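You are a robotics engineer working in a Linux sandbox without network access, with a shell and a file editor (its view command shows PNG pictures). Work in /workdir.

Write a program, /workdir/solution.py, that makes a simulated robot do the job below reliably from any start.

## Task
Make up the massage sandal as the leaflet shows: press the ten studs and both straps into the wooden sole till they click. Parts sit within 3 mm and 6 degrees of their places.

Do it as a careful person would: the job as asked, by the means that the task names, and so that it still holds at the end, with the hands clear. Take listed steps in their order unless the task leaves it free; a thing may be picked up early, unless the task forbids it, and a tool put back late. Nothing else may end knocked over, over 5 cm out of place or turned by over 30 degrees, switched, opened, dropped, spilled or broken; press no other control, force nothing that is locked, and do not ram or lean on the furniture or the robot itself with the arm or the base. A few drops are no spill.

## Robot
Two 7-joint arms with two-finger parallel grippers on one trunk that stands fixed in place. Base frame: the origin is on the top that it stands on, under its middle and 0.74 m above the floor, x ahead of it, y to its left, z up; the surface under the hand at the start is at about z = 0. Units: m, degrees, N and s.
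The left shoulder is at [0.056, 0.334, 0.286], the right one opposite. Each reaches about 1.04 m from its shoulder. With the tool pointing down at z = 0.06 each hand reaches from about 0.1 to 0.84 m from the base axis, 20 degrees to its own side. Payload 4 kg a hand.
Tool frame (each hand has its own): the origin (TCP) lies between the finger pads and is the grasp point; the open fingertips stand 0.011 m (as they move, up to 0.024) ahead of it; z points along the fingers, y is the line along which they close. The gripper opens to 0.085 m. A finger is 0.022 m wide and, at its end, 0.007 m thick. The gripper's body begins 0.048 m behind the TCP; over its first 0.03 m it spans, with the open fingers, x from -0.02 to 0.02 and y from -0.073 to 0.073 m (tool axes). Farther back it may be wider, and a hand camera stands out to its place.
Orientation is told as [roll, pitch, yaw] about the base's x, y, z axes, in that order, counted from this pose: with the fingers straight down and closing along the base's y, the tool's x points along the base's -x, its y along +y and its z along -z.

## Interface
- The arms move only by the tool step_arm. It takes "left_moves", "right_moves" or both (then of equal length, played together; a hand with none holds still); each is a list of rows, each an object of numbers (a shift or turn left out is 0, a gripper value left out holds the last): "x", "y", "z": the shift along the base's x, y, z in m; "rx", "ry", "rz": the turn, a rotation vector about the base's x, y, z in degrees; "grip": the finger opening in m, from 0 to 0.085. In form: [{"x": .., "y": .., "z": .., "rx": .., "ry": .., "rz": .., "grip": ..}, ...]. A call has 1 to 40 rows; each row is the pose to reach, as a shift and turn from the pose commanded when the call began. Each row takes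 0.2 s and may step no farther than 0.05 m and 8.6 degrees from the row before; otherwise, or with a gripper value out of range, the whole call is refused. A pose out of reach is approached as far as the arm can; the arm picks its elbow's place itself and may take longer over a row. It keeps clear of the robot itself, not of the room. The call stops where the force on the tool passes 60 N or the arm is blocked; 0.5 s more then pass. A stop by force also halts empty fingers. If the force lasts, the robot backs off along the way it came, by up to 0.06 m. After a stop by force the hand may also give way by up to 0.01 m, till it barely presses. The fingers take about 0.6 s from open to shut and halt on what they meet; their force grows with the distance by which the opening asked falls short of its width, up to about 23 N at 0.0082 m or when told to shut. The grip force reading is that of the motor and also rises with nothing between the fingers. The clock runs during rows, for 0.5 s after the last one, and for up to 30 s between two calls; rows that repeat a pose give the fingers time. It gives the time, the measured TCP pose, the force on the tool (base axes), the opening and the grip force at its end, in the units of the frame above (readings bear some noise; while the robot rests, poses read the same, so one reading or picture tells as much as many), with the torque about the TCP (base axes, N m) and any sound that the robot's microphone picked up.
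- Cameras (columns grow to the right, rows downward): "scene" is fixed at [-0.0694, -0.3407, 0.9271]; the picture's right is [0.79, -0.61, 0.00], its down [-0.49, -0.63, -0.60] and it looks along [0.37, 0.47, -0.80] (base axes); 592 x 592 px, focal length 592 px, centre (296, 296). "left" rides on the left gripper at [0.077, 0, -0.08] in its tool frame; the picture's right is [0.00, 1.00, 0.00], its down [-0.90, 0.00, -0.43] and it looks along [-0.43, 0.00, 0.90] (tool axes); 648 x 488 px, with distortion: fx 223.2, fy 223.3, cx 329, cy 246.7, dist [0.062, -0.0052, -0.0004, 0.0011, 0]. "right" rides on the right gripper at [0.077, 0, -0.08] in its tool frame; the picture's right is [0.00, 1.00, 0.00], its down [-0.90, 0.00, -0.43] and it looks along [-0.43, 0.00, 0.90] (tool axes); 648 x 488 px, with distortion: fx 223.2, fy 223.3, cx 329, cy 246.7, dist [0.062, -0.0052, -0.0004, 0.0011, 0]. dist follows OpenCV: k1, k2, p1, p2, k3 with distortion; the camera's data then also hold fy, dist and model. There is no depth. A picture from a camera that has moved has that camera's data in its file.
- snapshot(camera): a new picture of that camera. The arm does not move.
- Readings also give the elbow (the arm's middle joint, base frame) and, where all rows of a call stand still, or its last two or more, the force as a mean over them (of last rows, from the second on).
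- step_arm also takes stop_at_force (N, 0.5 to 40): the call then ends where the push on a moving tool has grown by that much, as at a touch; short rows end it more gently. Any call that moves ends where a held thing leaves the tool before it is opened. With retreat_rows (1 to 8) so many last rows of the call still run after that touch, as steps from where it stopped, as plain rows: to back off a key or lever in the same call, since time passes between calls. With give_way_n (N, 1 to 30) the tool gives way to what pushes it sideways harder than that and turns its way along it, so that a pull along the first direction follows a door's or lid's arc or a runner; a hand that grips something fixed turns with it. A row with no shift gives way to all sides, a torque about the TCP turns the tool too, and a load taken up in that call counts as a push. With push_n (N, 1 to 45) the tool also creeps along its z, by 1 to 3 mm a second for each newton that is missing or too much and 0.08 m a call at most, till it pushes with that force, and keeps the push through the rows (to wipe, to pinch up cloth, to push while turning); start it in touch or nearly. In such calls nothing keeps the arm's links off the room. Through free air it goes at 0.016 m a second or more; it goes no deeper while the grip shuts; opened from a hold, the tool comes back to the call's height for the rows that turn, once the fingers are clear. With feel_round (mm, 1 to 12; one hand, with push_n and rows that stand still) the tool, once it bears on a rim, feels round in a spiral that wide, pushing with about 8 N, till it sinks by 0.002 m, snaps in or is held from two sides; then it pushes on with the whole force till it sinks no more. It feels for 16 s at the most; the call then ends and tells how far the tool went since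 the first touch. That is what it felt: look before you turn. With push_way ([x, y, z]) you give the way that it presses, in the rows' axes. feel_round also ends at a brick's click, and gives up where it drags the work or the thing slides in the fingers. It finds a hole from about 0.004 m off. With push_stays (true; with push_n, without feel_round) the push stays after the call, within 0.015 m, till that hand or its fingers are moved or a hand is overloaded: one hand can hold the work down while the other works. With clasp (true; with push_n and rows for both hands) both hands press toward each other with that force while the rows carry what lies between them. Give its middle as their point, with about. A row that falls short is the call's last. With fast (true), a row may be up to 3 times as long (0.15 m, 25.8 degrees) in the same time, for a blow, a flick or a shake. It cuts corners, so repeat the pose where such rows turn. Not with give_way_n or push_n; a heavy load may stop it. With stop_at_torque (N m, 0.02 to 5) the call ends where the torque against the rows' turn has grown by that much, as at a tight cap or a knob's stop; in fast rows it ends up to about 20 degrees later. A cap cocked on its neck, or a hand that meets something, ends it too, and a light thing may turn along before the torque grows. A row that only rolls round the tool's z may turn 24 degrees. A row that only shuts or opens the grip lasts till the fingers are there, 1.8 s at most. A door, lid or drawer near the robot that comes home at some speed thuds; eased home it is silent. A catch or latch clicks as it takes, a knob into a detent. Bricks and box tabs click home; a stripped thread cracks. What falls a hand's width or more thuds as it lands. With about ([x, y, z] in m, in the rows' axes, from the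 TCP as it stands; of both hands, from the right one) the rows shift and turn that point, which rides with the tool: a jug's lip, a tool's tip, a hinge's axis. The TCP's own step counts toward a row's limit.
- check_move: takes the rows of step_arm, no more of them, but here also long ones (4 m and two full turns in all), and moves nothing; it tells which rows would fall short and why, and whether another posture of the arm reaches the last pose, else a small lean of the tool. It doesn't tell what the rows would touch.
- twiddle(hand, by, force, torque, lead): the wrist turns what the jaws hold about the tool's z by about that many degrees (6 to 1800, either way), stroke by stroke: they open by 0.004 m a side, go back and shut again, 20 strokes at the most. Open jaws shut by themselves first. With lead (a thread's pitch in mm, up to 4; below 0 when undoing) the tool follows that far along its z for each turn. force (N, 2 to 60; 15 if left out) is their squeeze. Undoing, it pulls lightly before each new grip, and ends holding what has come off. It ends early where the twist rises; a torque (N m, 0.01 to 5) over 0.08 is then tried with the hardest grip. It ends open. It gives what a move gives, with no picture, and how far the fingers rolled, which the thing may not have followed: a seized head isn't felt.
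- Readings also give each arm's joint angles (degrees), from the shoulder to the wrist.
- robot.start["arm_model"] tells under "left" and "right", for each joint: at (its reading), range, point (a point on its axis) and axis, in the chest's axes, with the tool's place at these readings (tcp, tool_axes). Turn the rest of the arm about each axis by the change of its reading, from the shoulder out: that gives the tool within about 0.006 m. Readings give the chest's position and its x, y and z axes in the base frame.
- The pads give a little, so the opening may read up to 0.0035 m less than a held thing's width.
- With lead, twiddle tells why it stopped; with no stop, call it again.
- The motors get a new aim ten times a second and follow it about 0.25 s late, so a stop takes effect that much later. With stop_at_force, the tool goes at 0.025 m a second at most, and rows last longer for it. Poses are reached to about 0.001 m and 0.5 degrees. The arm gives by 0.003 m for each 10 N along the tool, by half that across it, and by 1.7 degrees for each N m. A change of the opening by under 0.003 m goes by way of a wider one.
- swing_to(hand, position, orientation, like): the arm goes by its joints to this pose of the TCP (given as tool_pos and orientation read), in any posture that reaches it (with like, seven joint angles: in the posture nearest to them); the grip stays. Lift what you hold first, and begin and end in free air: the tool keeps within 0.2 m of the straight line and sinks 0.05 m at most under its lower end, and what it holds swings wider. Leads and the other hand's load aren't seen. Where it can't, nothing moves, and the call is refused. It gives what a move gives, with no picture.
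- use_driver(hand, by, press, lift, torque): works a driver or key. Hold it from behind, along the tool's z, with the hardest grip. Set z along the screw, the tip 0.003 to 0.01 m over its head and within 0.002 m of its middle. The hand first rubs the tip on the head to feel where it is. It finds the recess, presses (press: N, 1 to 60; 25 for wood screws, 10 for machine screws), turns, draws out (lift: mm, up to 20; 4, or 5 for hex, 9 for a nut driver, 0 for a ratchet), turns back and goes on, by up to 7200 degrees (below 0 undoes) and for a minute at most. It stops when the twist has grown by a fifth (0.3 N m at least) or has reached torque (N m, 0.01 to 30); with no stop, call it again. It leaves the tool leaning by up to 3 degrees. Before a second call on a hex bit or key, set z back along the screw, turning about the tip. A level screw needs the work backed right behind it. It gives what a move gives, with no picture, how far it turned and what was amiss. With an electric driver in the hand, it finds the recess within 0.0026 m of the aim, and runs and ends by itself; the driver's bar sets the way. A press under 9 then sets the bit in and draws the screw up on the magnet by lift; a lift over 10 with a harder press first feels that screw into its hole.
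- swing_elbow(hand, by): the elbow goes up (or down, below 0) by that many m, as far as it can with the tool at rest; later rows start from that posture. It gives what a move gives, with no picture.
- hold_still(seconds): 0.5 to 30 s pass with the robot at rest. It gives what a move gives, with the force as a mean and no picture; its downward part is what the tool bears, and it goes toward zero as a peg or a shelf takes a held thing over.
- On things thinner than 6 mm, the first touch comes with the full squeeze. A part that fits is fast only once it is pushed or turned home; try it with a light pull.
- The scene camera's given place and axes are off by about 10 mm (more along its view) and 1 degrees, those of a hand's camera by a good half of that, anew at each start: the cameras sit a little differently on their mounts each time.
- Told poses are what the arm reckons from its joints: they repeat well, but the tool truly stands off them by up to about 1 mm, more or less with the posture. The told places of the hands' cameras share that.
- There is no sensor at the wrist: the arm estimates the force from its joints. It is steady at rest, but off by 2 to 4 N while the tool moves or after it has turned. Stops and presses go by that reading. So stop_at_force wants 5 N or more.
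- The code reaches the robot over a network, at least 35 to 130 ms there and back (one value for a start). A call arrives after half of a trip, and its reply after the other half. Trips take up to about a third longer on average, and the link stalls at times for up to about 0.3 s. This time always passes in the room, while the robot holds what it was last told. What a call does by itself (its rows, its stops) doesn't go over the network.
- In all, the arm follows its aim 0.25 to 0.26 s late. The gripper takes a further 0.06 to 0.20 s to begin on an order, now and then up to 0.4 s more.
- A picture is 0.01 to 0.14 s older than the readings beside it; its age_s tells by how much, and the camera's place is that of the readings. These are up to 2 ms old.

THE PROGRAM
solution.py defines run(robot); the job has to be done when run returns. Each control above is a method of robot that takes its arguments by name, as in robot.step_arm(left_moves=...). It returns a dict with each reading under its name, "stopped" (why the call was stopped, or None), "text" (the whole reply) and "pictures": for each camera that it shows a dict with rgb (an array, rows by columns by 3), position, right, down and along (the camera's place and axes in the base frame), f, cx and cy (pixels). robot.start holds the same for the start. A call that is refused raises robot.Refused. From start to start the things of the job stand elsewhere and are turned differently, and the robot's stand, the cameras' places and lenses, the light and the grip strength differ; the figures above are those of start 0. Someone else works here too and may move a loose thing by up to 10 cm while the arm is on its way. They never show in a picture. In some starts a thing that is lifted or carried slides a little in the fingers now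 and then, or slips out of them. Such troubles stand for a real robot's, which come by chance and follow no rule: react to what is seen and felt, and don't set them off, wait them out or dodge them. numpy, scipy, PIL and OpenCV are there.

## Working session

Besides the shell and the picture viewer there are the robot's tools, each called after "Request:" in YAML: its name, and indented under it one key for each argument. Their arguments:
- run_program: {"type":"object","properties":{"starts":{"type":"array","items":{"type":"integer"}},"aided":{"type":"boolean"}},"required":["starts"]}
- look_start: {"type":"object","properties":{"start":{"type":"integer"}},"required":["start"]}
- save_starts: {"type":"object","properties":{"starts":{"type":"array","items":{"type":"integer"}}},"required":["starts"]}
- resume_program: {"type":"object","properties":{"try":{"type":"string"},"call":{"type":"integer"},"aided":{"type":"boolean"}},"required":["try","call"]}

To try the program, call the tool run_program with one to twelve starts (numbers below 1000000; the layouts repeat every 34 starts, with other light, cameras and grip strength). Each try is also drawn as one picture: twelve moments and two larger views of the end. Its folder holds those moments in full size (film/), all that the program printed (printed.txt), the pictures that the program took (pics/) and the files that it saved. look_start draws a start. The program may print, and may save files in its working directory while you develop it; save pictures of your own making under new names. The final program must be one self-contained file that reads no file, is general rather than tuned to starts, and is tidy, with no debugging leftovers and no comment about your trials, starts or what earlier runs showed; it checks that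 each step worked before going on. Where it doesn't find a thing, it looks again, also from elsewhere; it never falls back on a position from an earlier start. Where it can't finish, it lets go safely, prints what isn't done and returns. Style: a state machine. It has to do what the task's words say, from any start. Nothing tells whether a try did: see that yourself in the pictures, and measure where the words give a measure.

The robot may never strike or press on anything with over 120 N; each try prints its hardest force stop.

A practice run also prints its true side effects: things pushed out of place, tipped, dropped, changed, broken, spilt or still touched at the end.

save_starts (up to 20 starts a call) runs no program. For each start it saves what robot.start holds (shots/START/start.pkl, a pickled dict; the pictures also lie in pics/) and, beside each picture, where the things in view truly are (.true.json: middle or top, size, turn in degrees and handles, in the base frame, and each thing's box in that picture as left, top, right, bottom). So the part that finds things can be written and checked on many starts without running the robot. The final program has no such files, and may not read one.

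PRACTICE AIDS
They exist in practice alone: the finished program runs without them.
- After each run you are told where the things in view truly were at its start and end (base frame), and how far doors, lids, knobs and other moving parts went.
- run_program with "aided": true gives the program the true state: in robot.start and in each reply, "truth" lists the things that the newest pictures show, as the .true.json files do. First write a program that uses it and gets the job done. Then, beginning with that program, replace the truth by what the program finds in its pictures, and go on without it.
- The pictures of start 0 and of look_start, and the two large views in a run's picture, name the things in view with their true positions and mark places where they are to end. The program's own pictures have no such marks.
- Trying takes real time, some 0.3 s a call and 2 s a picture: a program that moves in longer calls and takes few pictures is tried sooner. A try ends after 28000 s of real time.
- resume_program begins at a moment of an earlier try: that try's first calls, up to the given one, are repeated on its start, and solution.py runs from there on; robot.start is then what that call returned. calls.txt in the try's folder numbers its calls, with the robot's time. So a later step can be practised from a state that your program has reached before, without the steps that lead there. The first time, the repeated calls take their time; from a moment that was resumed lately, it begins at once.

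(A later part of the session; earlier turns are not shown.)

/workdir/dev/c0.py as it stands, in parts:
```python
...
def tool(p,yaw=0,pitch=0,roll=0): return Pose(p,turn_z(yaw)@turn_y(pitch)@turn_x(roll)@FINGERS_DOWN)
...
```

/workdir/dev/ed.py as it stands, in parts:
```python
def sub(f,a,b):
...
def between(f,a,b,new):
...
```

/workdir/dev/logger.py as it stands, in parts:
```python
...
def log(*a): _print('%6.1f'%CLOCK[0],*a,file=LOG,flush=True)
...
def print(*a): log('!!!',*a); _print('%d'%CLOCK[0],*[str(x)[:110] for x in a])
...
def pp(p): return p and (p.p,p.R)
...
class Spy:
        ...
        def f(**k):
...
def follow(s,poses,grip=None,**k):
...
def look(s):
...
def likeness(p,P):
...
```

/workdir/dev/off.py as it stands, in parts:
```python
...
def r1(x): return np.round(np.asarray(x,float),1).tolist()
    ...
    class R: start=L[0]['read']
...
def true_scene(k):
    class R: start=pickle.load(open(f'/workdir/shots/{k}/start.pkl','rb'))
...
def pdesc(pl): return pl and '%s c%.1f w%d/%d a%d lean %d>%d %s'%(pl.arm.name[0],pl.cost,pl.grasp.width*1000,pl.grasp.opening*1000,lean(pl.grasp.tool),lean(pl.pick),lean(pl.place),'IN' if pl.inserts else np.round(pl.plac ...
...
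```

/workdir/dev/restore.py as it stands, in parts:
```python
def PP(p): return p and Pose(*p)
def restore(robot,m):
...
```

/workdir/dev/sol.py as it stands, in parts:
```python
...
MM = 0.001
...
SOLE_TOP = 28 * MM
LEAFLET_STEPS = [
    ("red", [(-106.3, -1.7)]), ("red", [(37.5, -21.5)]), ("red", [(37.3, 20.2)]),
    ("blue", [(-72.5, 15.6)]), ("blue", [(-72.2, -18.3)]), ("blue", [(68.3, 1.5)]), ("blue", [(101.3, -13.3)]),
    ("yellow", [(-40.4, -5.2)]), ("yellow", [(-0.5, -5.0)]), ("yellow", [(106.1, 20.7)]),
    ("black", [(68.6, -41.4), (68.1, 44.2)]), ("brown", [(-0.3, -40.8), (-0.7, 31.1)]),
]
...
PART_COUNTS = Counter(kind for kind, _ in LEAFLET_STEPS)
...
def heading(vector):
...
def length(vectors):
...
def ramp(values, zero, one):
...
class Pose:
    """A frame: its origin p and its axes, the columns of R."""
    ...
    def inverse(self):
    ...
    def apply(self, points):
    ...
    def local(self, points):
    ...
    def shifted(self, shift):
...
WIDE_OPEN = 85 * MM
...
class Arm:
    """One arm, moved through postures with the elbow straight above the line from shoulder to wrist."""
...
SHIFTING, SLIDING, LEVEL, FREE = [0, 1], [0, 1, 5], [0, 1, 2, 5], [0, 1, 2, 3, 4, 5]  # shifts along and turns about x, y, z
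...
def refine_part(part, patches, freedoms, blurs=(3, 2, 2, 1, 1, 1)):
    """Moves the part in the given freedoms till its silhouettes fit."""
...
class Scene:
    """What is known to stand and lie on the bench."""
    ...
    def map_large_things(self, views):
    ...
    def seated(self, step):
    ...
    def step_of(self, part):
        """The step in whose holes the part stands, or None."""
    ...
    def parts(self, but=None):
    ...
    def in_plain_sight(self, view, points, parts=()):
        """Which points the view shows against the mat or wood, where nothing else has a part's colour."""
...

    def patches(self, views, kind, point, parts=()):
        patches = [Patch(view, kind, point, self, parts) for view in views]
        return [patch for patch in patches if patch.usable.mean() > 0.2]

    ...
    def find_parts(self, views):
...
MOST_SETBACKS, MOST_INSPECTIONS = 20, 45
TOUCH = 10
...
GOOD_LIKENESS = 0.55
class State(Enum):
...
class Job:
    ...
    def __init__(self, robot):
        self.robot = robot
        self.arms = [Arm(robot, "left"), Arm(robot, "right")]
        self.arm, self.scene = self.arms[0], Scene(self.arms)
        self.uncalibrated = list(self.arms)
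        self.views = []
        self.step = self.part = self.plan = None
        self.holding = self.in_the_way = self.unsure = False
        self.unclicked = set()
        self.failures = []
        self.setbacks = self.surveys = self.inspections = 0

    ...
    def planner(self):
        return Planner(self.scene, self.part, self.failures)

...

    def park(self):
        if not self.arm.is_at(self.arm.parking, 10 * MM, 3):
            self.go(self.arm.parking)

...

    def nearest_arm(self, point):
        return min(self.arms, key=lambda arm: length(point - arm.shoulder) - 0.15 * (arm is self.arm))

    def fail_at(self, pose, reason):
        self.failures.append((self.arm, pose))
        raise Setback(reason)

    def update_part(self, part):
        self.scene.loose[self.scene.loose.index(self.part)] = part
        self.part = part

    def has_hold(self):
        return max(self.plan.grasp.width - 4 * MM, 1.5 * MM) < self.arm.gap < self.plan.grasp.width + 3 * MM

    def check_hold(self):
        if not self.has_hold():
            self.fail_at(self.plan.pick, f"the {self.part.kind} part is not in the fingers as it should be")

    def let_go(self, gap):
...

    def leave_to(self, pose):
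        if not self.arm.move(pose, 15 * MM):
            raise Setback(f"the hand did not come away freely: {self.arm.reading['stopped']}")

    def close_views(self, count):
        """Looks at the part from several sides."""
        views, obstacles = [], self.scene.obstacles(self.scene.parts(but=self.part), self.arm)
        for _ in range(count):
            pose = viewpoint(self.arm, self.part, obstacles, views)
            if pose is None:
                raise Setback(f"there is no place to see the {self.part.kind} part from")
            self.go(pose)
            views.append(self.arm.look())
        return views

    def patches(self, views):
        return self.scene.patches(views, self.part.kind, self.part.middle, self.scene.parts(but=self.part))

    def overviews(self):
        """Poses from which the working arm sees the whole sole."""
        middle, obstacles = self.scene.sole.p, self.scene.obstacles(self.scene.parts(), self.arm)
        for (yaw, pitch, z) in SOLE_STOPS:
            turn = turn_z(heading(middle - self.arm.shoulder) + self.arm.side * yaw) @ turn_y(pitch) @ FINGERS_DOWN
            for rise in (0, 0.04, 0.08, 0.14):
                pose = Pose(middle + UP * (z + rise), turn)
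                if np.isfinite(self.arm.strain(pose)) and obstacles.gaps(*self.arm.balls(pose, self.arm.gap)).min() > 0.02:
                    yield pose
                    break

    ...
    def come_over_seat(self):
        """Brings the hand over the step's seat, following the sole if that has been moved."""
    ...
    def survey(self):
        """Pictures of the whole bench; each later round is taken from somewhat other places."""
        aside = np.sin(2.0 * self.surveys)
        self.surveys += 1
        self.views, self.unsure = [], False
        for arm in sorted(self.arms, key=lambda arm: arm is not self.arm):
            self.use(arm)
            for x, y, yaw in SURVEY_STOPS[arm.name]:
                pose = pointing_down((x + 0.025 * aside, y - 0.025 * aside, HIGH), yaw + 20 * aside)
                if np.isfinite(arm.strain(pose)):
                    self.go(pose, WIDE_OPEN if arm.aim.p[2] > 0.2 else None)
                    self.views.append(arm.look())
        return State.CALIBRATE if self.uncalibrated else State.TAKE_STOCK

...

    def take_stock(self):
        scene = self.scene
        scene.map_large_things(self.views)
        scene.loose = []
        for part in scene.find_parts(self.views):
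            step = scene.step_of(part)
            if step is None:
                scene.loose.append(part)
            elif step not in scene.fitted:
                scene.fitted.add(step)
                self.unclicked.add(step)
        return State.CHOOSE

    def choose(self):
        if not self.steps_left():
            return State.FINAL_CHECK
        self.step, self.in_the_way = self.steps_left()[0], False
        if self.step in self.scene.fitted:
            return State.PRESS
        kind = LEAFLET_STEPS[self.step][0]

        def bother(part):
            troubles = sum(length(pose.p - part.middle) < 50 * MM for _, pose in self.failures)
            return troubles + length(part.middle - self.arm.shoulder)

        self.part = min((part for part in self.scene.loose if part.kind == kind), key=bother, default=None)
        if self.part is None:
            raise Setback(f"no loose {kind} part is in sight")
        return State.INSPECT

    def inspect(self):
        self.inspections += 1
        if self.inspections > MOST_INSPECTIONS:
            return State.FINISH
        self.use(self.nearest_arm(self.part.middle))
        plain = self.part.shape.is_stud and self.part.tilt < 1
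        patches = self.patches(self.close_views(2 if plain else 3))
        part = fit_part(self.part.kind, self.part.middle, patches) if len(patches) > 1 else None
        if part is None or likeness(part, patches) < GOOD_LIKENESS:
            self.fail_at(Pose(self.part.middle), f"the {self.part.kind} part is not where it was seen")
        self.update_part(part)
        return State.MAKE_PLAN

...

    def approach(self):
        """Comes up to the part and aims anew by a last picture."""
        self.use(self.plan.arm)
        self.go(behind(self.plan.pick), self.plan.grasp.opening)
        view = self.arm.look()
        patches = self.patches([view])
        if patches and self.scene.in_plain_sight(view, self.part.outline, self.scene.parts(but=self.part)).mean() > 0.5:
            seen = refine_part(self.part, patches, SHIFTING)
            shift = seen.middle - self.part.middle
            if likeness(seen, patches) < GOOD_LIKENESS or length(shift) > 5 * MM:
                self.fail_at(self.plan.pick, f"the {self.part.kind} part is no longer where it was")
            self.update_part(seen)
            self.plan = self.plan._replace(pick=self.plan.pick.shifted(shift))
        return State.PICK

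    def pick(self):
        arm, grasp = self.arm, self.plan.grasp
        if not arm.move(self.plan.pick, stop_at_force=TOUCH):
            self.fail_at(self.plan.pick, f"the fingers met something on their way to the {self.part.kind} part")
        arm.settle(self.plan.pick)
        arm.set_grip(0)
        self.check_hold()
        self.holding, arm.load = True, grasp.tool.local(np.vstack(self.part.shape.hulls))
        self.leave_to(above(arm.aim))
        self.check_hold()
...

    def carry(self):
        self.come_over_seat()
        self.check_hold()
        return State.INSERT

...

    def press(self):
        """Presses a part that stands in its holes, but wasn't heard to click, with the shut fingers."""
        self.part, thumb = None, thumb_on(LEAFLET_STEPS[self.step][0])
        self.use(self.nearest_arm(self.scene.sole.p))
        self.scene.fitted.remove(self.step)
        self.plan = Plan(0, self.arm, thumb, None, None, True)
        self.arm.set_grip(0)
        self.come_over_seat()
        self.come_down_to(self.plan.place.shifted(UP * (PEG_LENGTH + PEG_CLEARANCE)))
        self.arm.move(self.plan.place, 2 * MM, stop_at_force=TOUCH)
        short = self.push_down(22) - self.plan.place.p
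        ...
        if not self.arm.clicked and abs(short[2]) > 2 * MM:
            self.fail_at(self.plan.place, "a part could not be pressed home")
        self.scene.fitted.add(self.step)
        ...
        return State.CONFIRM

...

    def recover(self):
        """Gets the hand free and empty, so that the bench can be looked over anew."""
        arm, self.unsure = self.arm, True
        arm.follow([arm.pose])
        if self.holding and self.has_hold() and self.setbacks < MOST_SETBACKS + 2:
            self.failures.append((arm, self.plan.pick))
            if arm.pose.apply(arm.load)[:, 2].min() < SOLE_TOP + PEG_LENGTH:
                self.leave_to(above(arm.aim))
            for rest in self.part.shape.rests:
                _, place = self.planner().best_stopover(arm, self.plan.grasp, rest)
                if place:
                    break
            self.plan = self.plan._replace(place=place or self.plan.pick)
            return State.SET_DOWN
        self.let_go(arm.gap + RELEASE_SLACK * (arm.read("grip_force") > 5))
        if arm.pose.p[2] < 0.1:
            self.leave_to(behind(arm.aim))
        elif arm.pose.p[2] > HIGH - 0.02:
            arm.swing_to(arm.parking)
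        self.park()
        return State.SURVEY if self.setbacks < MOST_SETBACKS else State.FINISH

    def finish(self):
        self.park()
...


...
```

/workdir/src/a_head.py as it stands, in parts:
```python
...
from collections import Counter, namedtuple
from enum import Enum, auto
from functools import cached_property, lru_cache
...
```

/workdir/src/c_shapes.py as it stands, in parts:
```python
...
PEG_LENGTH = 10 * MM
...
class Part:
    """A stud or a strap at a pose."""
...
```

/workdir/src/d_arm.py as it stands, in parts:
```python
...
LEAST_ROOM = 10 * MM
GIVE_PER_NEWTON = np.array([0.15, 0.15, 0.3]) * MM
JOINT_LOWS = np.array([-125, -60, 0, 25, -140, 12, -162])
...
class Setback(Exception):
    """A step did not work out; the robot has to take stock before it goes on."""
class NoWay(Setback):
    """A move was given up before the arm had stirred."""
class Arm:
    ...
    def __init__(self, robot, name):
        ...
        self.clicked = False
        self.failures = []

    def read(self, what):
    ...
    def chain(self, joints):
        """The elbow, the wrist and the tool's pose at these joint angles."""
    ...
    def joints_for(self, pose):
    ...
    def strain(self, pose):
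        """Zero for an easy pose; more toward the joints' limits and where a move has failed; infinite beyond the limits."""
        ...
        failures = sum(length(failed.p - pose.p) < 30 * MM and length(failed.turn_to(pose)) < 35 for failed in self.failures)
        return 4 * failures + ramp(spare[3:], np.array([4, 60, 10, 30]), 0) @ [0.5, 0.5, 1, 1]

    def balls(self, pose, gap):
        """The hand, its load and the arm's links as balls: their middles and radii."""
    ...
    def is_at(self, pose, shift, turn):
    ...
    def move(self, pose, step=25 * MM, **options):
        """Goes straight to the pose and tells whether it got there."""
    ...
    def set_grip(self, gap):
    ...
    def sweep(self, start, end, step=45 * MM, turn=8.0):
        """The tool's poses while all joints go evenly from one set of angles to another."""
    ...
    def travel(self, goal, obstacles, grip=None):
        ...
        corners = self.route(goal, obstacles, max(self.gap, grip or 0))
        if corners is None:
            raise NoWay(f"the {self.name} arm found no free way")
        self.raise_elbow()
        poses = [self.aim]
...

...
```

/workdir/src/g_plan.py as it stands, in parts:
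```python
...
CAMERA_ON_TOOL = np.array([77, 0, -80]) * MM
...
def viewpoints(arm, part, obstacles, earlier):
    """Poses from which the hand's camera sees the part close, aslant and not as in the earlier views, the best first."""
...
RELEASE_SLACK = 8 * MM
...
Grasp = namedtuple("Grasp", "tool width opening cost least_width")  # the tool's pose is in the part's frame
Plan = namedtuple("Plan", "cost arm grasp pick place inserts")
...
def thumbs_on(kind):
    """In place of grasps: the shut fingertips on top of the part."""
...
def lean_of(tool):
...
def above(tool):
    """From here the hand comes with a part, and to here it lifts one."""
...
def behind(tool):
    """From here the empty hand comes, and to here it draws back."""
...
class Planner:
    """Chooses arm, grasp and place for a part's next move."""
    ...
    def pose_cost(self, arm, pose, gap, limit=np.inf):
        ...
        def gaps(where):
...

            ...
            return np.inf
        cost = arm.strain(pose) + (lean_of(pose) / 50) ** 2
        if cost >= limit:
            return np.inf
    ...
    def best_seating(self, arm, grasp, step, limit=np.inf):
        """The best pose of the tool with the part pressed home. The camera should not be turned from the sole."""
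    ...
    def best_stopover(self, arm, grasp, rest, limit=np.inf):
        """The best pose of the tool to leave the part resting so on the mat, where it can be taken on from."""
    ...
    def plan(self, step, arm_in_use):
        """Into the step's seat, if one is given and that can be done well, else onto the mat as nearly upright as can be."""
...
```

```bash
cd /workdir && for f in dev/build.sh dev/ed.py dev/logger.py dev/restore.py dev/res.py dev/off.py dev/lg.sh dev/par.sh dev/truth.py dev/e7.py; do echo "#### $f"; cat $f; done; ls; ls runs 2>/dev/null | tail -20; cat /tmp/t9.py
```

```text
#### dev/build.sh
#!/bin/bash
# usage: build.sh [extra files...]  -> dev/sol.py (pure) and solution.py (pure + extras)
cd /workdir; cat src/*.py > dev/sol.py; cat src/*.py "$@" > solution.py; python -m py_compile solution.py; rm -rf __pycache__
#### dev/ed.py
def sub(f,a,b):
    f='/workdir/src/'+{'a':'a_head','b':'b_geom','c':'c_shapes','d':'d_arm','e':'e_view','f':'f_find','g':'g_plan','h':'h_job'}[f]+'.py' if len(f)==1 else f
    s=open(f).read(); assert s.count(a)==1,(f,a,s.count(a)); open(f,'w').write(s.replace(a,b))

def between(f,a,b,new):
    f='/workdir/src/'+{'a':'a_head','b':'b_geom','c':'c_shapes','d':'d_arm','e':'e_view','f':'f_find','g':'g_plan','h':'h_job'}[f]+'.py' if len(f)==1 else f
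    s=open(f).read(); assert s.count(a)==1,(a,s.count(a)); i=s.index(a); k=s.index(b,i) if b else len(s); open(f,'w').write(s[:i]+new+s[k:])
#### dev/logger.py


# ==== dev logging
import pickle, traceback
LOG=open('log.txt','w'); PICS=[]; TAG=['']; TRUTH=[]; CLOCK=[0]; JOB=[]; MOMENTS=[]
def log(*a): _print('%6.1f'%CLOCK[0],*a,file=LOG,flush=True)
_print=print
def print(*a): log('!!!',*a); _print('%d'%CLOCK[0],*[str(x)[:110] for x in a])
def r1(x): return np.round(np.asarray(x,float),1).tolist()
def pp(p): return p and (p.p,p.R)
def ss(S): return [(pp(s.pose),2*s.half,s.radius) for s in S]
def pdesc(p): return p and '%s %s tilt %.0f az %.0f yaw %.0f floor %.1f'%(p.kind,r1(p.middle*1000),p.tilt,heading(p.pose.R[:,2]),heading(p.pose.R[:,0]),p.floor*1000)
def tnear(kind,p):
    c=[o for o in (PICS[-1].get('truth') or []) if o['name'].startswith(kind)]
    if c: o=min(c,key=lambda o:length(o['centre']-p)); return 'TRUE d',r1((o['centre']-p)*1000),o['yaw'],o['tilt']
    return ()
class Spy:
    def __init__(s,r):
        s._r=r; s.start=r.start; s.Refused=r.Refused; s.n=0
        PICS.append(dict(tag='start',read={k:x for k,x in r.start.items() if k!='pictures'}))
    def __getattr__(s,name):
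        def f(**k):
            s.n+=1
            try: r=getattr(s._r,name)(**k)
            except s.Refused as e: log('REFUSED',name,str(e)[:200]); s.n-=1; raise
            CLOCK[0]=r.get('clock',CLOCK[0])
            if name=='snapshot':
                PICS.append(dict(tag=TAG[0],call=s.n,cam=k['camera'],pic=r['pictures'][k['camera']],truth=r.get('truth')))
            return r
        return f
_follow,_look=Arm.follow,Arm.look
def follow(s,poses,grip=None,**k):
    _follow(s,poses,grip,**k); l=s.reading
    ex=[x[:110] for x in l['text'].split('\n') if not x.startswith(('left_','right_','chest','clock')) and 'joints allow' not in x]
    log('  #%d'%s.robot.n,s.name[0],len(poses),r1(poses[-1].p*1000),'err',r1((s.pose.p-poses[-1].p)*1000),r1(length(poses[-1].turn_to(s.pose))),'F',r1(s.read('force')),'gap',r1(s.gap*1000),'j3',round(s.read('joint angles')[2]),' '.join('%s=%s'%(a[:6],b) for a,b in k.items() if a!='push_way'),ex or '')
def look(s):
    v=_look(s); PICS[-1]['read']={k:x for k,x in s.reading.items() if k not in ('pictures','truth')}; PICS[-1]['mount']=pp(s.camera_mount); v.index=len(PICS)-1
    log('  pic',v.index,s.name,TAG[0],[x for x in s.reading['text'].split('\n') if 'heard' in x] or ''); return v
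Arm.follow,Arm.look=follow,look
def _state(name):
    f=getattr(Job,name)
    def g(s):
        if CLOCK[0]>LIMIT[0]: _print('DEV CUTOFF'); return State.DONE
        TAG[0]=name; sc=s.scene; t=time.process_time()
        MOMENTS.append(dict(state=name,pic=len(PICS),call=s.robot.n,step=s.step,sole=pp(sc.sole),tall=ss(sc.tall),boards=ss(sc.boards),mat=getattr(sc,'mat',None),loose=[(p.kind,pp(p.pose)) for p in sc.loose],fitted=set(sc.fitted),
            part=sc.loose.index(s.part) if s.part in sc.loose else None,arm=s.arm.name,aims=[pp(a.aim) for a in s.arms],mounts=[pp(a.camera_mount) for a in s.arms],views=[v.index for v in s.views],failures=[(a.name,pp(p)) for a,p in s.failures],
            plan=s.plan and (pp(s.plan.grasp.tool),s.plan.grasp[1:],pp(s.plan.pick),pp(s.plan.place))))
        log('==',name,'m%d'%(len(MOMENTS)-1),s.step); r=f(s)
        if name=='take_stock':
            for p in sc.loose: log('   found',pdesc(p))
            log('   boards',[r1(b.pose.p*1000) for b in sc.boards],'tall',[(r1(b.pose.p*1000),r1(b.half*2000)) for b in sc.tall[9:]],'cpu %.1f'%(time.process_time()-t))
        if name in ('inspect','approach'): log('   part',pdesc(s.part),*tnear(s.part.kind,s.part.middle))
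        if name=='make_plan' and s.plan: pl=s.plan; log('   plan %s c%.1f w%d/%d a%.0f lean %.0f>%.0f %s'%(pl.arm.name,pl.cost,pl.grasp.width*1000,pl.grasp.opening*1000,lean_of(pl.grasp.tool),lean_of(pl.pick),lean_of(pl.place),'IN' if pl.inserts else r1(pl.place.p*1000)),'cpu %.1f'%(time.process_time()-t))
        if name=='carry': h=Part(s.part.kind,s.arm.pose@s.plan.grasp.tool.inverse()); T=tnear(h.kind,h.middle); T and log('   held, in tool axes',r1(np.array(T[1])@s.arm.pose.R),T[2:],'yaw %.0f'%heading(h.pose.R[:,0]))
        if name=='confirm': h=sc.seated(s.step); log('   seated',*tnear(h.kind,h.middle))
        return r
    setattr(Job,name,g)
for _s in State:
    if _s is not State.DONE: _state(_s.name.lower())
_sight,_like,_cal=sight_sole,likeness,calibrate_camera
def sight_sole(v,e=None):
    r=_sight(v,e); log('   sole',v.index,r and (r1(r.sole.p[:2]*1000),r1(heading(r.sole.R[:,0])),len(r.holes),int(r.filled.sum())),*(tnear('wooden',r.sole.p+[0,0,0.014]) if r else ())); return r
def likeness(p,P):
    r=_like(p,P)
    if TAG[0]!='take_stock': log('   likeness %.2f'%r,len(P),pdesc(p) if r<0.7 else '')
    return r
def calibrate_camera(a,S):
    r=_cal(a,S); log('   calibrated',a.name,r,r1(a.camera_mount.p*1000)); return r
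LIMIT=[1100]
def main(robot): Job(robot).run()
def run(robot):
    try: main(Spy(robot))
    except Exception: log(traceback.format_exc()); _print(traceback.format_exc()[-500:])
    finally:
        for e in PICS[1:]: e['pic']=dict(e['pic'],rgb=None)
        pickle.dump((PICS,MOMENTS),open('log.pkl','wb'))
#### dev/restore.py

def PP(p): return p and Pose(*p)
def restore(robot,m):
    j=Job(robot); sc=j.scene; S=lambda L:[Solid(PP(p),s,r) for p,s,r in L]
    sc.sole,sc.tall,sc.boards,sc.mat,sc.fitted=PP(m['sole']),S(m['tall']),S(m['boards']),np.pad(m['mat'],((0,BENCH_SHAPE[0]-len(m['mat'])),(0,0))),set(m['fitted']); sc.bare=ndimage.binary_dilation(sc.mat,iterations=2); sc.loose=[Part(k,PP(p)) for k,p in m['loose']]
    j.part=None if m['part'] is None else sc.loose[m['part']]; j.step=m['step']; j.uncalibrated=[]
    A={a.name:a for a in j.arms}; j.arm=A[m['arm']]; j.failures=[(A[a],PP(p)) for a,p in m['failures']]
    for a,aim,mo in zip(j.arms,m['aims'],m['mounts']): a.aim=PP(aim); a.camera_mount=PP(mo)
    if m['plan']:
        t,g,pk,pl=m['plan'][:4]; j.plan=Plan(0,j.arm,Grasp(PP(t),*g),PP(pk),PP(pl),j.step is not None and length((PP(pl)@PP(t).inverse()).p-sc.seated(j.step).pose.p)<0.01)
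        if m['state'] in ('carry','insert','set_down'): j.holding=True; j.arm.load=j.plan.grasp.tool.local(np.vstack(j.part.shape.hulls))
    return j
#### dev/res.py
# usage: res.py rundir moment [extra.py] [simseconds]
import sys,pickle,base64,zlib,os
P,M=pickle.load(open('/workdir/runs/'+sys.argv[1]+'/log.pkl','rb')); m=M[int(sys.argv[2])]
st={k:v for k,v in P[0]['read'].items() if k!='truth'}
s='\nimport base64,zlib\nST0,MOM=pickle.loads(zlib.decompress(base64.b64decode(%r)))\n'%base64.b64encode(zlib.compress(pickle.dumps((st,m))))
s+='''
def go_on(j): j.run(State[MOM['state'].upper()])
def main(robot):
    robot.start={**ST0,**robot.start}; PICS[0]['read']={k:x for k,x in robot.start.items() if k!='pictures'}; robot.n=MOM['call']; CLOCK[0]=robot.start.get('clock',0); LIMIT[0]=CLOCK[0]+%s
    go_on(restore(robot,MOM))
'''%([a for a in sys.argv[3:] if a.isdigit()]+['300'])[0]
open('/tmp/res_part.py','w').write(s)
os.system('/workdir/dev/build.sh dev/logger.py dev/restore.py /tmp/res_part.py '+' '.join(a for a in sys.argv[3:] if not a.isdigit())); print(m['state'],'call',m['call'])
#### dev/off.py
import sys,glob,pickle,time,os
sys.path.insert(0,'/workdir/dev')
exec(compile(''.join(open(f).read() for f in sorted(glob.glob('/workdir/src/*.py'))),'/workdir/dev/sol.py','exec'))
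open('/workdir/dev/sol.py','w').write(''.join(open(f).read() for f in sorted(glob.glob('/workdir/src/*.py'))))
exec(open('/workdir/dev/tw.py').read())
from mont import mont
from truth import things
np.set_printoptions(precision=2,suppress=True,linewidth=170)
def r1(x): return np.round(np.asarray(x,float),1).tolist()
DATA=sorted(glob.glob('/workdir/runs/00[89]_*'),key=lambda d:int(d.split('start')[1]))
def load(d,want=lambda i,e:True):
    L=pickle.load(open(d+'/log.pkl','rb'))
    class R: start=L[0]['read']
    arms={n:Arm(R,n) for n in ('left','right')}; V=[]; T=[]; merge_truth(T,R.start.get('truth'))
    for i,e in enumerate(L):
        if 'pic' not in e or 'read' not in e: continue
        a=arms[e['cam']]; a.reading=e['read']; a.camera_mount=Pose(*e['mount']); merge_truth(T,e['truth'])
        if want(i,e):
            v=View(e['pic'],a); v.tag=e['tag']; v.truth=e['truth']; v.index=i; v.tool=a.pose; v.call=e['call']; V.append(v)
    for a in arms.values(): a.aim=a.parking
    return arms,V,T
PAL=dict(red=(0,0,255),blue=(255,80,0),yellow=(0,255,255),black=(255,0,255),brown=(0,110,255),mat=(0,70,0),wood=(90,120,120),white=(200,200,200))
def labels(v): return np.clip(sum(v.colours[k][...,None]*np.array(c,np.float32) for k,c in PAL.items()),0,255).astype(np.uint8)
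def crop(im,uv,r,s):
    return cv2.warpAffine(im,np.array([[s,0,(r-uv[0])*s],[0,s,(r-uv[1])*s]],float),(int(2*r*s),int(2*r*s)),flags=cv2.INTER_LINEAR)
def draw(im,v,part,uv,r,s,col=(255,255,255)):
    m=np.zeros(im.shape[:2],np.uint8)
    for h in part.shape.hulls: cv2.fillConvexPoly(m,cv2.convexHull(np.round((v.project(part.pose.apply(h))-uv+r)*s).astype(np.int32)),1)
    cv2.drawContours(im,cv2.findContours(m,cv2.RETR_LIST,cv2.CHAIN_APPROX_NONE)[0],-1,col,1); return im
def tparts(T): return [true_part(o) for o in T if 'stud' in o['name'] or 'strap' in o['name']]
def target(v,T):
    _,k,x,y=v.tag.split(); return min([p for p in tparts(T) if p.kind==k],key=lambda p:length(p.middle[:2]-[float(x),float(y)]))
def bgr(v): return v.rgb[...,::-1].copy()
def recal(arms,V):
    out={}
    for a in arms.values():
        a.camera_mount=Pose(); S=[sight_sole(v) for v in V if v.arm is a and v.tag=='cal']
        if None in S: print('missed sighting')
        S=[s for s in S if s]
        if S: out[a.name]=calibrate_camera(a,S)
    return out
def fill(v,hulls):
    m=np.zeros(v.rgb.shape[:2],np.uint8)
    for h in hulls: cv2.fillConvexPoly(m,cv2.convexHull(np.round(v.project(h)).astype(np.int32)),1)
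    return m
def best_sole(V):
    S=[s for s in map(sight_sole,V) if s]; return min(S,key=lambda s:length(s.view.camera.p-s.sole.p)).sole
def true_scene(k):
    class R: start=pickle.load(open(f'/workdir/shots/{k}/start.pkl','rb'))
    arms=[Arm(R,'left'),Arm(R,'right')]
    for a in arms: a.aim=a.parking
    T=things(k); sc=Scene(arms)
    o=[o for o in T if 'wooden' in o['name']][0]; sc.sole=flat_pose(*o['centre'][:2],o['yaw'])
    sh=([o['centre'] for o in T if 'shoe' in o['name']]+[(0.478,-0.33)])[0]; sc.tall=true_solids([o for o in T if 'leaf' in o['name']])+placed([block((-135,135),(-70,70),(0,15)),block((-130,130),(-53,53),(0,165),50)],flat_pose(*sh[:2],0)); sc.boards=[BOARD.placed(flat_pose(*o['centre'][:2],o['yaw'])) for o in T if 'board' in o['name']]
    sc.mat=((BENCH[:,1]>sh[1]-0.084)&(BENCH[:,1]<sh[1]+1.1)&(BENCH[:,0]>0.008)&(BENCH[:,0]<sh[0]+0.26)).reshape(BENCH_SHAPE); sc.loose=[]; sc.tall+=beyond_mat(sc.mat)
    for o in T:
        if 'stud' in o['name'] and o['tilt']>20: o=dict(o,yaw=o['yaw']-90)
        if 'stud' in o['name'] or 'strap' in o['name']: sc.loose.append(true_part(o))
    return sc
def lean(p): return round(angle_between(p.R[:,2],-UP))
def pdesc(pl): return pl and '%s c%.1f w%d/%d a%d lean %d>%d %s'%(pl.arm.name[0],pl.cost,pl.grasp.width*1000,pl.grasp.opening*1000,lean(pl.grasp.tool),lean(pl.pick),lean(pl.place),'IN' if pl.inserts else np.round(pl.place.p[:2],2))
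exec(open('/workdir/dev/restore.py').read())
class Run:
    def __init__(s,name):
        s.d='/workdir/runs/'+name; s.P,s.M=pickle.load(open(s.d+'/log.pkl','rb'))
        class R: start=s.P[0]['read']
        s.R=R; s.files=sorted((f for f in glob.glob(s.d+'/pics/*.png') if '/000_' not in f),key=lambda f:int(os.path.basename(f).split('_')[0])); s.files=s.files[-(len(s.P)-1):] if os.path.exists(s.d+'/film.png') else s.files
    def job(s,m): s.j=restore(s.R,s.M[m]); return s.j
    def view(s,i,j=None):
        e=s.P[i]
        if j is None: a=Arm(s.R,e['cam']); a.camera_mount=Pose(*e['mount'])
        else: a=[a for a in j.arms if a.name==e['cam']][0]
        a.reading=e['read']; v=View(dict(e['pic'],rgb=cv2.imread(s.files[i-1])[...,::-1].copy()),a); v.truth=e['truth']; v.index=i; v.tool=a.pose; v.tag=e['tag']; return v
def wire(im,v,solid,col=(0,0,255)):
    c=solid.corners
    for i in range(8):
        for b in (1,2,4):
            if not i&b:
                P=np.linspace(c[i],c[i|b],30); P=P[v.camera.local(P)[:,2]>0.02]
                if len(P)>1: cv2.polylines(im,[np.round(v.project(P)).astype(np.int32)],False,col,1)
    return im
#### dev/lg.sh
#!/bin/bash
# lg.sh run t0 t1 [width]
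awk -v a=$2 -v b=$3 '$1+0>=a && $1+0<=b' /workdir/runs/$1/log.txt | sed -e "s/'hardest press[^']*',\? \?//; s/'stops so far[^']*',\? \?//; s/  */ /g; s/; the commanded.*//" | cut -c1-${4:-210}
#### dev/par.sh
#!/bin/bash
export OMP_NUM_THREADS=1 OPENBLAS_NUM_THREADS=1; f=$1; shift; python $f 0 "$@" > /tmp/o0 2>&1 & python $f 1 "$@" >/tmp/o1 2>&1; wait; cat /tmp/o0 /tmp/o1
#### dev/truth.py
import json
def things(k):
    out=[]
    for c in ('scene','left','right'):
        for o in json.load(open(f'/workdir/shots/{k}/pics/000_{c}.true.json'))['things']:
            if not any(o['name']==p['name'] and o['centre']==p['centre'] for p in out): out.append(o)
    return out
#### dev/e7.py
def tr(j,w):
    j.arm.look(); h=Part(j.part.kind,j.arm.pose@j.plan.grasp.tool.inverse())
    _print(w,*tnear(h.kind,h.middle),'expect tilt %.0f floor %.1f'%(h.tilt,h.floor*1000),[(o['foot_top_z']) for o in PICS[-1]['truth'] if h.kind in o['name']],r1(j.arm.gap*1000))
_lg=Job.let_go
def lg(j,g): tr(j,'before'); _lg(j,g); tr(j,'after')
Job.let_go=lg
def go_on(j):
    j.pick(); tr(j,'lifted'); j.set_down(); tr(j,'left')
    R=j.arm
    def st(t):
        e=R.chain(R.joints_for(R.pose))[0]; _print(t,r1(R.pose.p*1000),'J',np.round(R.read('joint angles')).tolist(),'elbow off',r1((R.read('elbow')-e)*1000),'F',r1(R.read('force')),R.reading['stopped'],'t',round(R.reading['clock'],1))
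    st('a'); R.note(j.robot.swing_elbow(hand='right',by=0.3)); st('swung'); _print([x for x in R.reading['text'].split('\n') if not x.startswith(('left_','right_','chest','clock'))])
    R.aim=R.pose; R.parking=pointing_down(np.r_[R.shoulder[:2], HIGH] + turn_z(R.side * 75) @ [0.42, 0, 0],R.side*165); j.park(); st('parked'); R.look()
    R.note(j.robot.swing_elbow(hand='right',by=0.3)); st('swung'); _print([x for x in R.reading['text'].split('\n') if not x.startswith(('left_','right_','chest','clock'))])
    R.note(j.robot.swing_elbow(hand='right',by=0.3)); st('swung')
dev
log.txt
pics
runs
shots
solution.py
src
start0
v
010_start2
010_start27
010_start32
010_start6
011_start27
012_start27
013_start0
013_start10
013_start11
013_start15
013_start17
013_start19
013_start24
013_start29
013_start3
013_start30
013_start31
013_start4
014_start30
015_start19
exec(open('/workdir/dev/off.py').read())
for k in range(int(sys.argv[1]),34,2):
    sc=true_scene(k); arm=sc.arms[0]; t0=time.time(); out=[]
    for step,(kind,_) in enumerate(LEAFLET_STEPS):
        c=[p for p in sc.loose if p.kind==kind]
        if c:
            p=c[0]; o=[]; t=time.time(); name='%s t%d'%(kind,round(p.tilt))
            for it in range(4):
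                pl=Planner(sc,p).plan(step,arm); o.append(pdesc(pl)); sc.loose.remove(p)
                if not pl or pl.inserts: break
                p=Part(kind,pl.place@pl.grasp.tool.inverse()); sc.loose.append(p); arm=pl.arm
            if len(o)>1 or not pl or pl.cost>7: out.append((name,o,'%.1fs'%(time.time()-t)))
        sc.fitted.add(step)
    for o in out: print(k,*o)
```

```bash
cd /workdir && cat > /tmp/e.py <<'EOF'
exec(open('dev/ed.py').read())
sub('a','from enum import','from contextlib import suppress\nfrom enum import')
sub('h','        self.failures = []\n','')
sub('h','Planner(self.scene, self.part, self.failures)','Planner(self.scene, self.part)')
sub('h','''    def park(self):
''','''    def go_to_any(self, poses):
        """Goes to the first of the poses to which there is a free way."""
        for pose in islice(poses, 5):
            with suppress(NoWay):
                return self.go(pose)
        raise NoWay(f"the {self.arm.name} arm found no place to look from")

    def park(self):
''')
between('h','    def nearest_arm','    def update_part','''    def fail_at(self, pose, reason):
        self.arm.failures.append(pose)
        raise Setback(reason)

''')
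between('h','    def has_hold','    def check_hold','''    def has_hold(self):
        return max(self.plan.grasp.least_width - 4 * MM, 1.5 * MM) < self.arm.gap < self.plan.grasp.width + 3 * MM

''')
between('h','    def leave_to','    def patches','''    def leave_to(self, pose):
        self.arm.move(pose, 15 * MM)
        if self.arm.reading["stopped"] or not self.arm.is_at(pose, 15 * MM, 6):
            raise Setback(f"the hand did not come away freely: {self.arm.reading['stopped'] or 'it fell short'}")

    def close_views(self, count):
        """Looks at the part from several sides, with the nearer arm as far as that can."""
        views = []
        for arm in sorted(self.arms, key=lambda arm: length(self.part.middle - arm.shoulder) - 0.06 * (arm is self.arm)):
            obstacles = self.scene.obstacles(self.scene.parts(but=self.part), arm)
            with suppress(NoWay):
                while len(views) < count:
                    self.use(arm)
                    self.go_to_any(viewpoints(arm, self.part, obstacles, views))
                    views.append(arm.look())
        return views

''')
sub('h','''        self.arm, self.scene = self.arms[0], Scene(self.arms)
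''','''        self.arm, self.scene = self.arms[0], Scene(self.arms)
''')
sub('h','''                if np.isfinite(arm.strain(pose)):
                    self.go(pose, WIDE_OPEN if arm.aim.p[2] > 0.2 else None)
                    self.views.append(arm.look())
''','''                if arm.strain(pose) < FAILURE_STRAIN:
                    with suppress(NoWay):
                        self.go(pose, WIDE_OPEN if arm.aim.p[2] > 0.2 else None)
                        self.views.append(arm.look())
''')
sub('h','if np.isfinite(self.arm.strain(pose)) and obstacles','if self.arm.strain(pose) < FAILURE_STRAIN and obstacles')
sub('d','return 4 * failures +','return FAILURE_STRAIN * failures +')
sub('d','GIVE_PER_NEWTON =','FAILURE_STRAIN = 4\nGIVE_PER_NEWTON =')
between('h','    def take_stock','    def choose','''    def take_stock(self):
        """Maps the bench anew. A part that is not seen anywhere now is taken to be hidden where it was last seen."""
        scene = self.scene
        scene.map_large_things(self.views)
        remembered, scene.loose = scene.loose, []
        for part in scene.find_parts(self.views):
            step = scene.step_of(part)
            if step is None:
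                scene.loose.append(part)
            elif step not in scene.fitted:
                scene.fitted.add(step)
                self.unclicked.add(step)
        for part in remembered:
            distances = [length(other.middle - part.middle) for other in scene.parts() if other.kind == part.kind]
            if len(distances) < PART_COUNTS[part.kind] and min(distances, default=1) > 12 * MM:
                scene.loose.append(part)
        return State.CHOOSE

''')
sub('h','for _, pose in self.failures)','for arm in self.arms for pose in arm.failures)')
sub('h','''        self.use(self.nearest_arm(self.part.middle))
        plain''','''        plain''')
sub('h','''< GOOD_LIKENESS:
            self.fail_at(Pose(self.part.middle), f"the {self.part.kind} part is not where it was seen")''','''< GOOD_LIKENESS:
            self.scene.loose.remove(self.part)
            self.fail_at(Pose(self.part.middle), f"the {self.part.kind} part is not where it was seen")''')
between('h','    def approach','    def pick','''    def approach(self):
        """Comes up to the part and sees that it is still there. For a stud, that picture also corrects the aim."""
        self.use(self.plan.arm)
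        self.go(behind(self.plan.pick), self.plan.grasp.opening)
        view = self.arm.look()
        patches = self.patches([view])
        if patches and self.scene.in_plain_sight(view, self.part.outline, self.scene.parts(but=self.part)).mean() > 0.5:
            seen = refine_part(self.part, patches, SHIFTING)
            shift = seen.middle - self.part.middle
            if likeness(seen, patches) < GOOD_LIKENESS or length(shift) > (5 if seen.shape.is_stud else 8) * MM:
                raise Setback(f"the {self.part.kind} part is no longer where it was")
            if seen.shape.is_stud:
                self.update_part(seen)
                self.plan = self.plan._replace(pick=self.plan.pick.shifted(shift))
        return State.PICK

'''.replace('raise Setback(f"the {self.part.kind} part is no longer where it was")','self.fail_at(self.plan.pick, f"the {self.part.kind} part is no longer where it was")'))
between('h','    def press(self)','        self.come_over_seat()\n        self.come_down_to','''    def press(self):
        """Presses a part that stands in its holes, but wasn't heard to click, with the shut fingers."""
        self.scene.fitted.remove(self.step)
        self.part = self.scene.seated(self.step)
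        self.plan = self.planner().plan_press(self.step, self.arm)
        if self.plan is None:
            raise Setback(f"no hand reaches the {self.part.kind} part to press it")
        self.use(self.plan.arm)
        self.arm.set_grip(0)
''')
sub('h','"a part could not be pressed home"','f"the {self.part.kind} part could not be pressed home"')
between('h','    def recover','    def finish','''    def recover(self):
        """Gets the hand free and empty, so that the bench can be looked over anew."""
        arm, self.unsure = self.arm, True
        arm.follow([arm.pose])
        if self.holding and self.has_hold() and self.setbacks < MOST_SETBACKS + 2:
            arm.failures.append(self.plan.pick)
            if arm.pose.apply(arm.load)[:, 2].min() < SOLE_TOP + PEG_LENGTH:
                self.leave_to(above(arm.aim))
            places = (self.planner().best_stopover(arm, self.plan.grasp, rest)[1] for rest in self.part.shape.rests)
            self.plan = self.plan._replace(place=next(filter(None, places), self.plan.pick))
            return State.SET_DOWN
        if self.holding:
            self.scene.loose.remove(self.part)
        self.let_go(arm.gap + RELEASE_SLACK * (arm.read("grip_force") > 5))
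        if arm.pose.p[2] < 0.1:
            arm.move(behind(arm.aim), stop_at_force=TOUCH)
        if self.setbacks >= MOST_SETBACKS:
            return State.FINISH
        return State.SURVEY if self.surveys else State.GET_READY

''')
open('src/g_plan.py','a').write('''
    def plan_press(self, step, arm_in_use):
        """Which hand is to press on the step's part, and how."""
        plans = []
        for thumb, arm in product(thumbs_on(self.part.kind), self.scene.arms):
            cost, place = self.best_seating(arm, thumb, step)
            if place:
                plans.append(Plan(cost + thumb.cost + 0.5 * (arm is not arm_in_use), arm, thumb, None, place, True))
        return min(plans, key=lambda plan: plan.cost, default=None)
''')
sub('/workdir/dev/logger.py',"failures=[(a.name,pp(p)) for a,p in s.failures]","failures=[(a.name,pp(p)) for a in s.arms for p in a.failures],unclicked=set(s.unclicked),covered=sc.covered")
sub('/workdir/dev/logger.py',"        log('==',name,'m%d'%(len(MOMENTS)-1),s.step); r=f(s)","        if name=='recover': dump()\n        log('==',name,'m%d'%(len(MOMENTS)-1),s.step); r=f(s)")
between('/workdir/dev/logger.py',"    finally:\n",None,"""    finally: dump()
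def dump(): pickle.dump((PICS[:1]+[dict(e,pic=dict(e['pic'],rgb=None)) for e in PICS[1:]],MOMENTS),open('log.pkl','wb'))
_route=Arm.route
def route(s,g,o,gap):
    t=time.process_time(); r=_route(s,g,o,gap); t=time.process_time()-t
    if r is None or len(r)>2 or t>1: log('   route',s.name[0],r1(s.aim.p*1000),'->',r1(g.p*1000),'NONE' if r is None else [np.round(s.chain(q)[2].p*1000).tolist() for q in r[1:-1]],'cpu %.1f'%t)
    return r
Arm.route=route
_re=Arm.raise_elbow
def re_(s):
    n=s.robot.n; _re(s)
    if s.robot.n>n: log('  #%d'%s.robot.n,'elbow raised',r1((s.read('elbow')-s.chain(s.joints_for(s.pose))[0])*1000),s.reading['stopped'])
Arm.raise_elbow=re_
""")
sub('/workdir/dev/restore.py',"; j.failures=[(A[a],PP(p)) for a,p in m['failures']]","; [A[a].failures.append(PP(p)) for a,p in m['failures']]; j.unclicked=set(m.get('unclicked',())); sc.covered=m.get('covered',sc.covered)")
sub('/workdir/dev/restore.py',"Grasp(PP(t),*g)","Grasp(PP(t),*(tuple(g)+(g[0],))[:4])")
EOF
python /tmp/e.py && dev/build.sh dev/logger.py && cat > /tmp/t10.py <<'EOF'
exec(open('/workdir/dev/off.py').read())
# dry run of the whole motion sequence with routes
def go(sc,arm,pose,but,gap,tag,out):
    t=time.process_time(); ob=sc.obstacles(sc.parts(but=but),arm); r=arm.route(pose,ob,gap); t=time.process_time()-t
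    if r is None: out.append('  NONE %s %s %s->%s %.1fs'%(tag,arm.name[0],np.round(arm.aim.p*1000),np.round(pose.p*1000),t)); return False
    P=[p for a,b in zip(r,r[1:]) for p in arm.sweep(a,b,0.025)]
    g=np.array([ob.gaps(*arm.balls(p,gap)) for p in P]); e=min(ob.gaps(*arm.balls(p,gap)).min() for p in (arm.aim,pose))
    ST.append((t,len(P),len(r)))
    if t>2.5 or len(r)>4 or g.min()<min(e-0.003,0.016): out.append('  %s %s %s->%s %.1fs n%d rows%d min %s end %.0f'%(tag,arm.name[0],np.round(arm.aim.p*1000),np.round(pose.p*1000),t,len(r),len(P),np.round(g.min(0)*1000),e*1000))
    arm.aim=pose; return True
KS=[int(a) for a in sys.argv[2:]] or list(range(34))
for k in KS[int(sys.argv[1])::2]:
    sc=true_scene(k); arm=sc.arms[0]; t0=time.time(); out=[]; ST=[]
    def use(a):
        global arm
        if a is not arm: go(sc,arm,arm.parking,None,0.03,'park',out); arm.aim=arm.parking; arm=a
    for a in sc.arms: a.reading=dict(a.reading,**{a.name+'_finger_gap':0.028})
    for step,(kind,_) in enumerate(LEAFLET_STEPS):
        c=[p for p in sc.loose if p.kind==kind]
        if c:
            p=c[0]
            for it in range(4):
                V=[]
                for a in sorted(sc.arms,key=lambda a:length(p.middle-a.shoulder)-0.06*(a is arm)):
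                    while len(V)<2:
                        use(a)
                        for pose in islice(viewpoints(a,p,sc.obstacles(sc.parts(but=p),a),V),5):
                            if go(sc,a,pose,None,0.028,'view%d'%step,out): break
                        else: break
                        class v: camera=Pose(pose.apply(CAMERA_ON_TOOL))
                        V.append(v)
                pl=Planner(sc,p).plan(step,arm)
                if not pl: out.append('  NO PLAN %d'%step); sc.loose.remove(p); break
                use(pl.arm); go(sc,arm,behind(pl.pick),None,pl.grasp.opening,'appr%d'%step,out); arm.aim=above(pl.pick)
                arm.load=pl.grasp.tool.local(np.vstack(p.shape.hulls)); go(sc,arm,above(pl.place),p,pl.grasp.width,'carry%d'%step,out); arm.load=np.zeros((0,3)); arm.aim=behind(pl.place)
                sc.loose.remove(p)
                if pl.inserts: break
                p=Part(kind,pl.place@pl.grasp.tool.inverse()); sc.loose.append(p)
        if not Planner(sc,sc.seated(step)).plan_press(step,arm): out.append('  NO PRESS %d'%step)
        sc.fitted.add(step)
    ST=np.array(ST); print(k,'routes %d cpu %.0f rows %d total %.0fs'%(len(ST),ST[:,0].sum(),ST[:,1].sum(),time.time()-t0)); print('\n'.join(out),flush=True)
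EOF
timeout 550 dev/par.sh /tmp/t10.py 4 30 3 10 29 31
```

```text
4 routes 52 cpu 5 rows 1329 total 17s
  carry10 l [ 174. -269.   78.]->[507. 574.  78.] 0.7s n5 rows63 min [51. 31.] end 29
3 routes 71 cpu 9 rows 2014 total 29s

29 routes 62 cpu 5 rows 1210 total 40s

30 routes 64 cpu 4 rows 1471 total 23s

10 routes 53 cpu 5 rows 1127 total 19s
  carry10 l [ 218. -278.   78.]->[531. 457.  78.] 0.5s n5 rows57 min [51. 27.] end 19
31 routes 66 cpu 7 rows 1570 total 35s
```

```bash
cd /workdir && timeout 570 dev/par.sh /tmp/t10.py 0 1 2 5 6 7 8 9 11 12 13 14 15 16 17 18 19 20 21 22 23 24 25 26 27 28 32 33 | grep -v '^$'
```

```text
0 routes 74 cpu 8 rows 2173 total 29s
2 routes 55 cpu 7 rows 1440 total 24s
  appr3 r [ 190. -729.  320.]->[212. 299.  86.] 2.2s n5 rows86 min [39. 13.] end 13
6 routes 54 cpu 5 rows 1267 total 22s
8 routes 58 cpu 5 rows 1381 total 26s
11 routes 66 cpu 9 rows 1447 total 36s
13 routes 56 cpu 6 rows 1268 total 31s
15 routes 72 cpu 8 rows 1600 total 61s
  appr6 r [ 190. -730.  320.]->[212. 273.  86.] 1.5s n5 rows76 min [37. 24.] end 24
17 routes 56 cpu 6 rows 1098 total 29s
19 routes 58 cpu 6 rows 1358 total 27s
21 routes 58 cpu 8 rows 1662 total 29s
23 routes 46 cpu 6 rows 956 total 21s
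  appr0 r [ 190. -729.  320.]->[181. 221.  86.] 2.7s n6 rows72 min [40. 25.] end 25
25 routes 58 cpu 5 rows 1224 total 26s
27 routes 60 cpu 4 rows 1261 total 23s
32 routes 56 cpu 5 rows 1322 total 24s
1 routes 54 cpu 3 rows 1083 total 22s
5 routes 54 cpu 4 rows 1078 total 19s
7 routes 54 cpu 7 rows 1113 total 26s
9 routes 56 cpu 7 rows 1269 total 32s
12 routes 64 cpu 9 rows 1705 total 56s
14 routes 48 cpu 4 rows 852 total 23s
16 routes 60 cpu 7 rows 1565 total 27s
  NONE appr11 r [ 190. -729.  320.]->[218. 502.  87.] 1.4s
18 routes 62 cpu 8 rows 1500 total 31s
20 routes 59 cpu 7 rows 1322 total 34s
22 routes 56 cpu 4 rows 1144 total 20s
24 routes 62 cpu 7 rows 1263 total 35s
26 routes 58 cpu 4 rows 1285 total 21s
28 routes 60 cpu 6 rows 1271 total 28s
33 routes 60 cpu 6 rows 1287 total 22s
```

```bash
cd /workdir && cat > /tmp/t11.py <<'EOF'
exec(open('/workdir/dev/off.py').read())
sc=true_scene(16); sc.loose=[p for p in sc.loose if p.kind=='brown']; sc.fitted=set(range(11)); p=sc.loose[0]
print(r1(p.middle*1000),p.tilt,heading(p.pose.R[:,2]),[r1(b.pose.p*1000) for b in sc.boards],r1(sc.sole.p*1000))
for i in range(6):
    pl=Planner(sc,p).plan(11,sc.arms[0]); print(pdesc(pl),r1(pl.pick.p*1000),r1(pl.pick.R[:,2]),pl.arm.joints_for(pl.pick))
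    pl.arm.failures+= [behind(pl.pick)]
EOF
python /tmp/t11.py
```

```text
[174.0, 510.0, 18.0] 90.0 -63.0 [[323.0, 455.0, 9.0], [323.0, -95.0, 9.0]] [309.0, 175.0, 0.0]
r c13.8 w8/21 a45 lean 45>45 [0.15 0.12] [202.4, 533.6, 51.6] [-0.3, 0.6, -0.7] [ 70.13  78.56   0.    29.79 -44.84  47.05  71.16]
l c13.8 w5/18 a50 lean 45>50 [0.48 0.57] [159.2, 482.7, 51.7] [-0.6, 0.4, -0.7] [ -3.55  44.95   0.   139.82  45.43  41.55  -4.8 ]
l c15.7 w5/18 a50 lean 45>50 [0.48 0.57] [159.2, 482.7, 51.7] [-0.6, 0.4, -0.7] [ -3.55  44.95   0.   139.82  45.43  41.55  -4.8 ]
r c15.8 w8/21 a45 lean 45>45 [0.15 0.12] [202.4, 533.6, 51.6] [-0.3, 0.6, -0.7] [ 70.13  78.56   0.    29.79 -44.84  47.05  71.16]
r c16.7 w8/21 a45 lean 45>45 [ 0.47 -0.11] [202.4, 533.6, 51.6] [-0.3, 0.6, -0.7] [  70.13   78.56    0.     29.79  -44.84   47.05 -108.84]
r c16.9 w8/21 a45 lean 45>45 [0.19 0.21] [138.2, 500.9, 51.6] [-0.3, 0.6, -0.7] [ 74.41  69.07   0.    52.76 -55.72  35.39 -96.88]
```

```bash
cd /workdir && cat > /tmp/t12.py <<'EOF'
exec(open('/workdir/dev/off.py').read())
print([ (k,np.round(true_scene(k).sole.p[:2]*1000).tolist()) for k in range(34)])
EOF
python /tmp/t12.py
```

```text
[(0, [371.0, 142.0]), (1, [313.0, 165.0]), (2, [318.0, 188.0]), (3, [268.0, 130.0]), (4, [279.0, 149.0]), (5, [343.0, 174.0]), (6, [335.0, 199.0]), (7, [363.0, 197.0]), (8, [318.0, 180.0]), (9, [318.0, 180.0]), (10, [253.0, 97.0]), (11, [268.0, 130.0]), (12, [318.0, 180.0]), (13, [318.0, 180.0]), (14, [319.0, 147.0]), (15, [318.0, 180.0]), (16, [309.0, 175.0]), (17, [318.0, 180.0]), (18, [324.0, 196.0]), (19, [330.0, 172.0]), (20, [318.0, 180.0]), (21, [306.0, 193.0]), (22, [303.0, 196.0]), (23, [276.0, 132.0]), (24, [289.0, 178.0]), (25, [330.0, 185.0]), (26, [312.0, 190.0]), (27, [329.0, 199.0]), (28, [324.0, 178.0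]), (29, [301.0, 177.0]), (30, [281.0, 193.0]), (31, [314.0, 157.0]), (32, [249.0, 120.0]), (33, [322.0, 184.0])]
```

```bash
cd /workdir && cat > /tmp/e.py <<'EOF'
exec(open('dev/ed.py').read())
sub('g','''        cost = arm.strain(pose) + (lean_of(pose) / 50) ** 2
''','''        crossing = ramp(-arm.side * pose.p[1], 0.27, 0.6)
        cost = arm.strain(pose) + (lean_of(pose) / 50) ** 2 + 15 * crossing
''')
sub('d','''        if corners is None:
''','''        if corners is None:
            self.failures.append(goal)
''')
EOF
python /tmp/e.py && dev/build.sh dev/logger.py && python /tmp/t11.py | head -3
```

```text
[174.0, 510.0, 18.0] 90.0 -63.0 [[323.0, 455.0, 9.0], [323.0, -95.0, 9.0]] [309.0, 175.0, 0.0]
l c13.8 w5/18 a50 lean 45>50 [0.48 0.57] [159.2, 482.7, 51.7] [-0.6, 0.4, -0.7] [ -3.55  44.95   0.   139.82  45.43  41.55  -4.8 ]
l c15.7 w5/18 a50 lean 45>50 [0.48 0.57] [159.2, 482.7, 51.7] [-0.6, 0.4, -0.7] [ -3.55  44.95   0.   139.82  45.43  41.55  -4.8 ]
```

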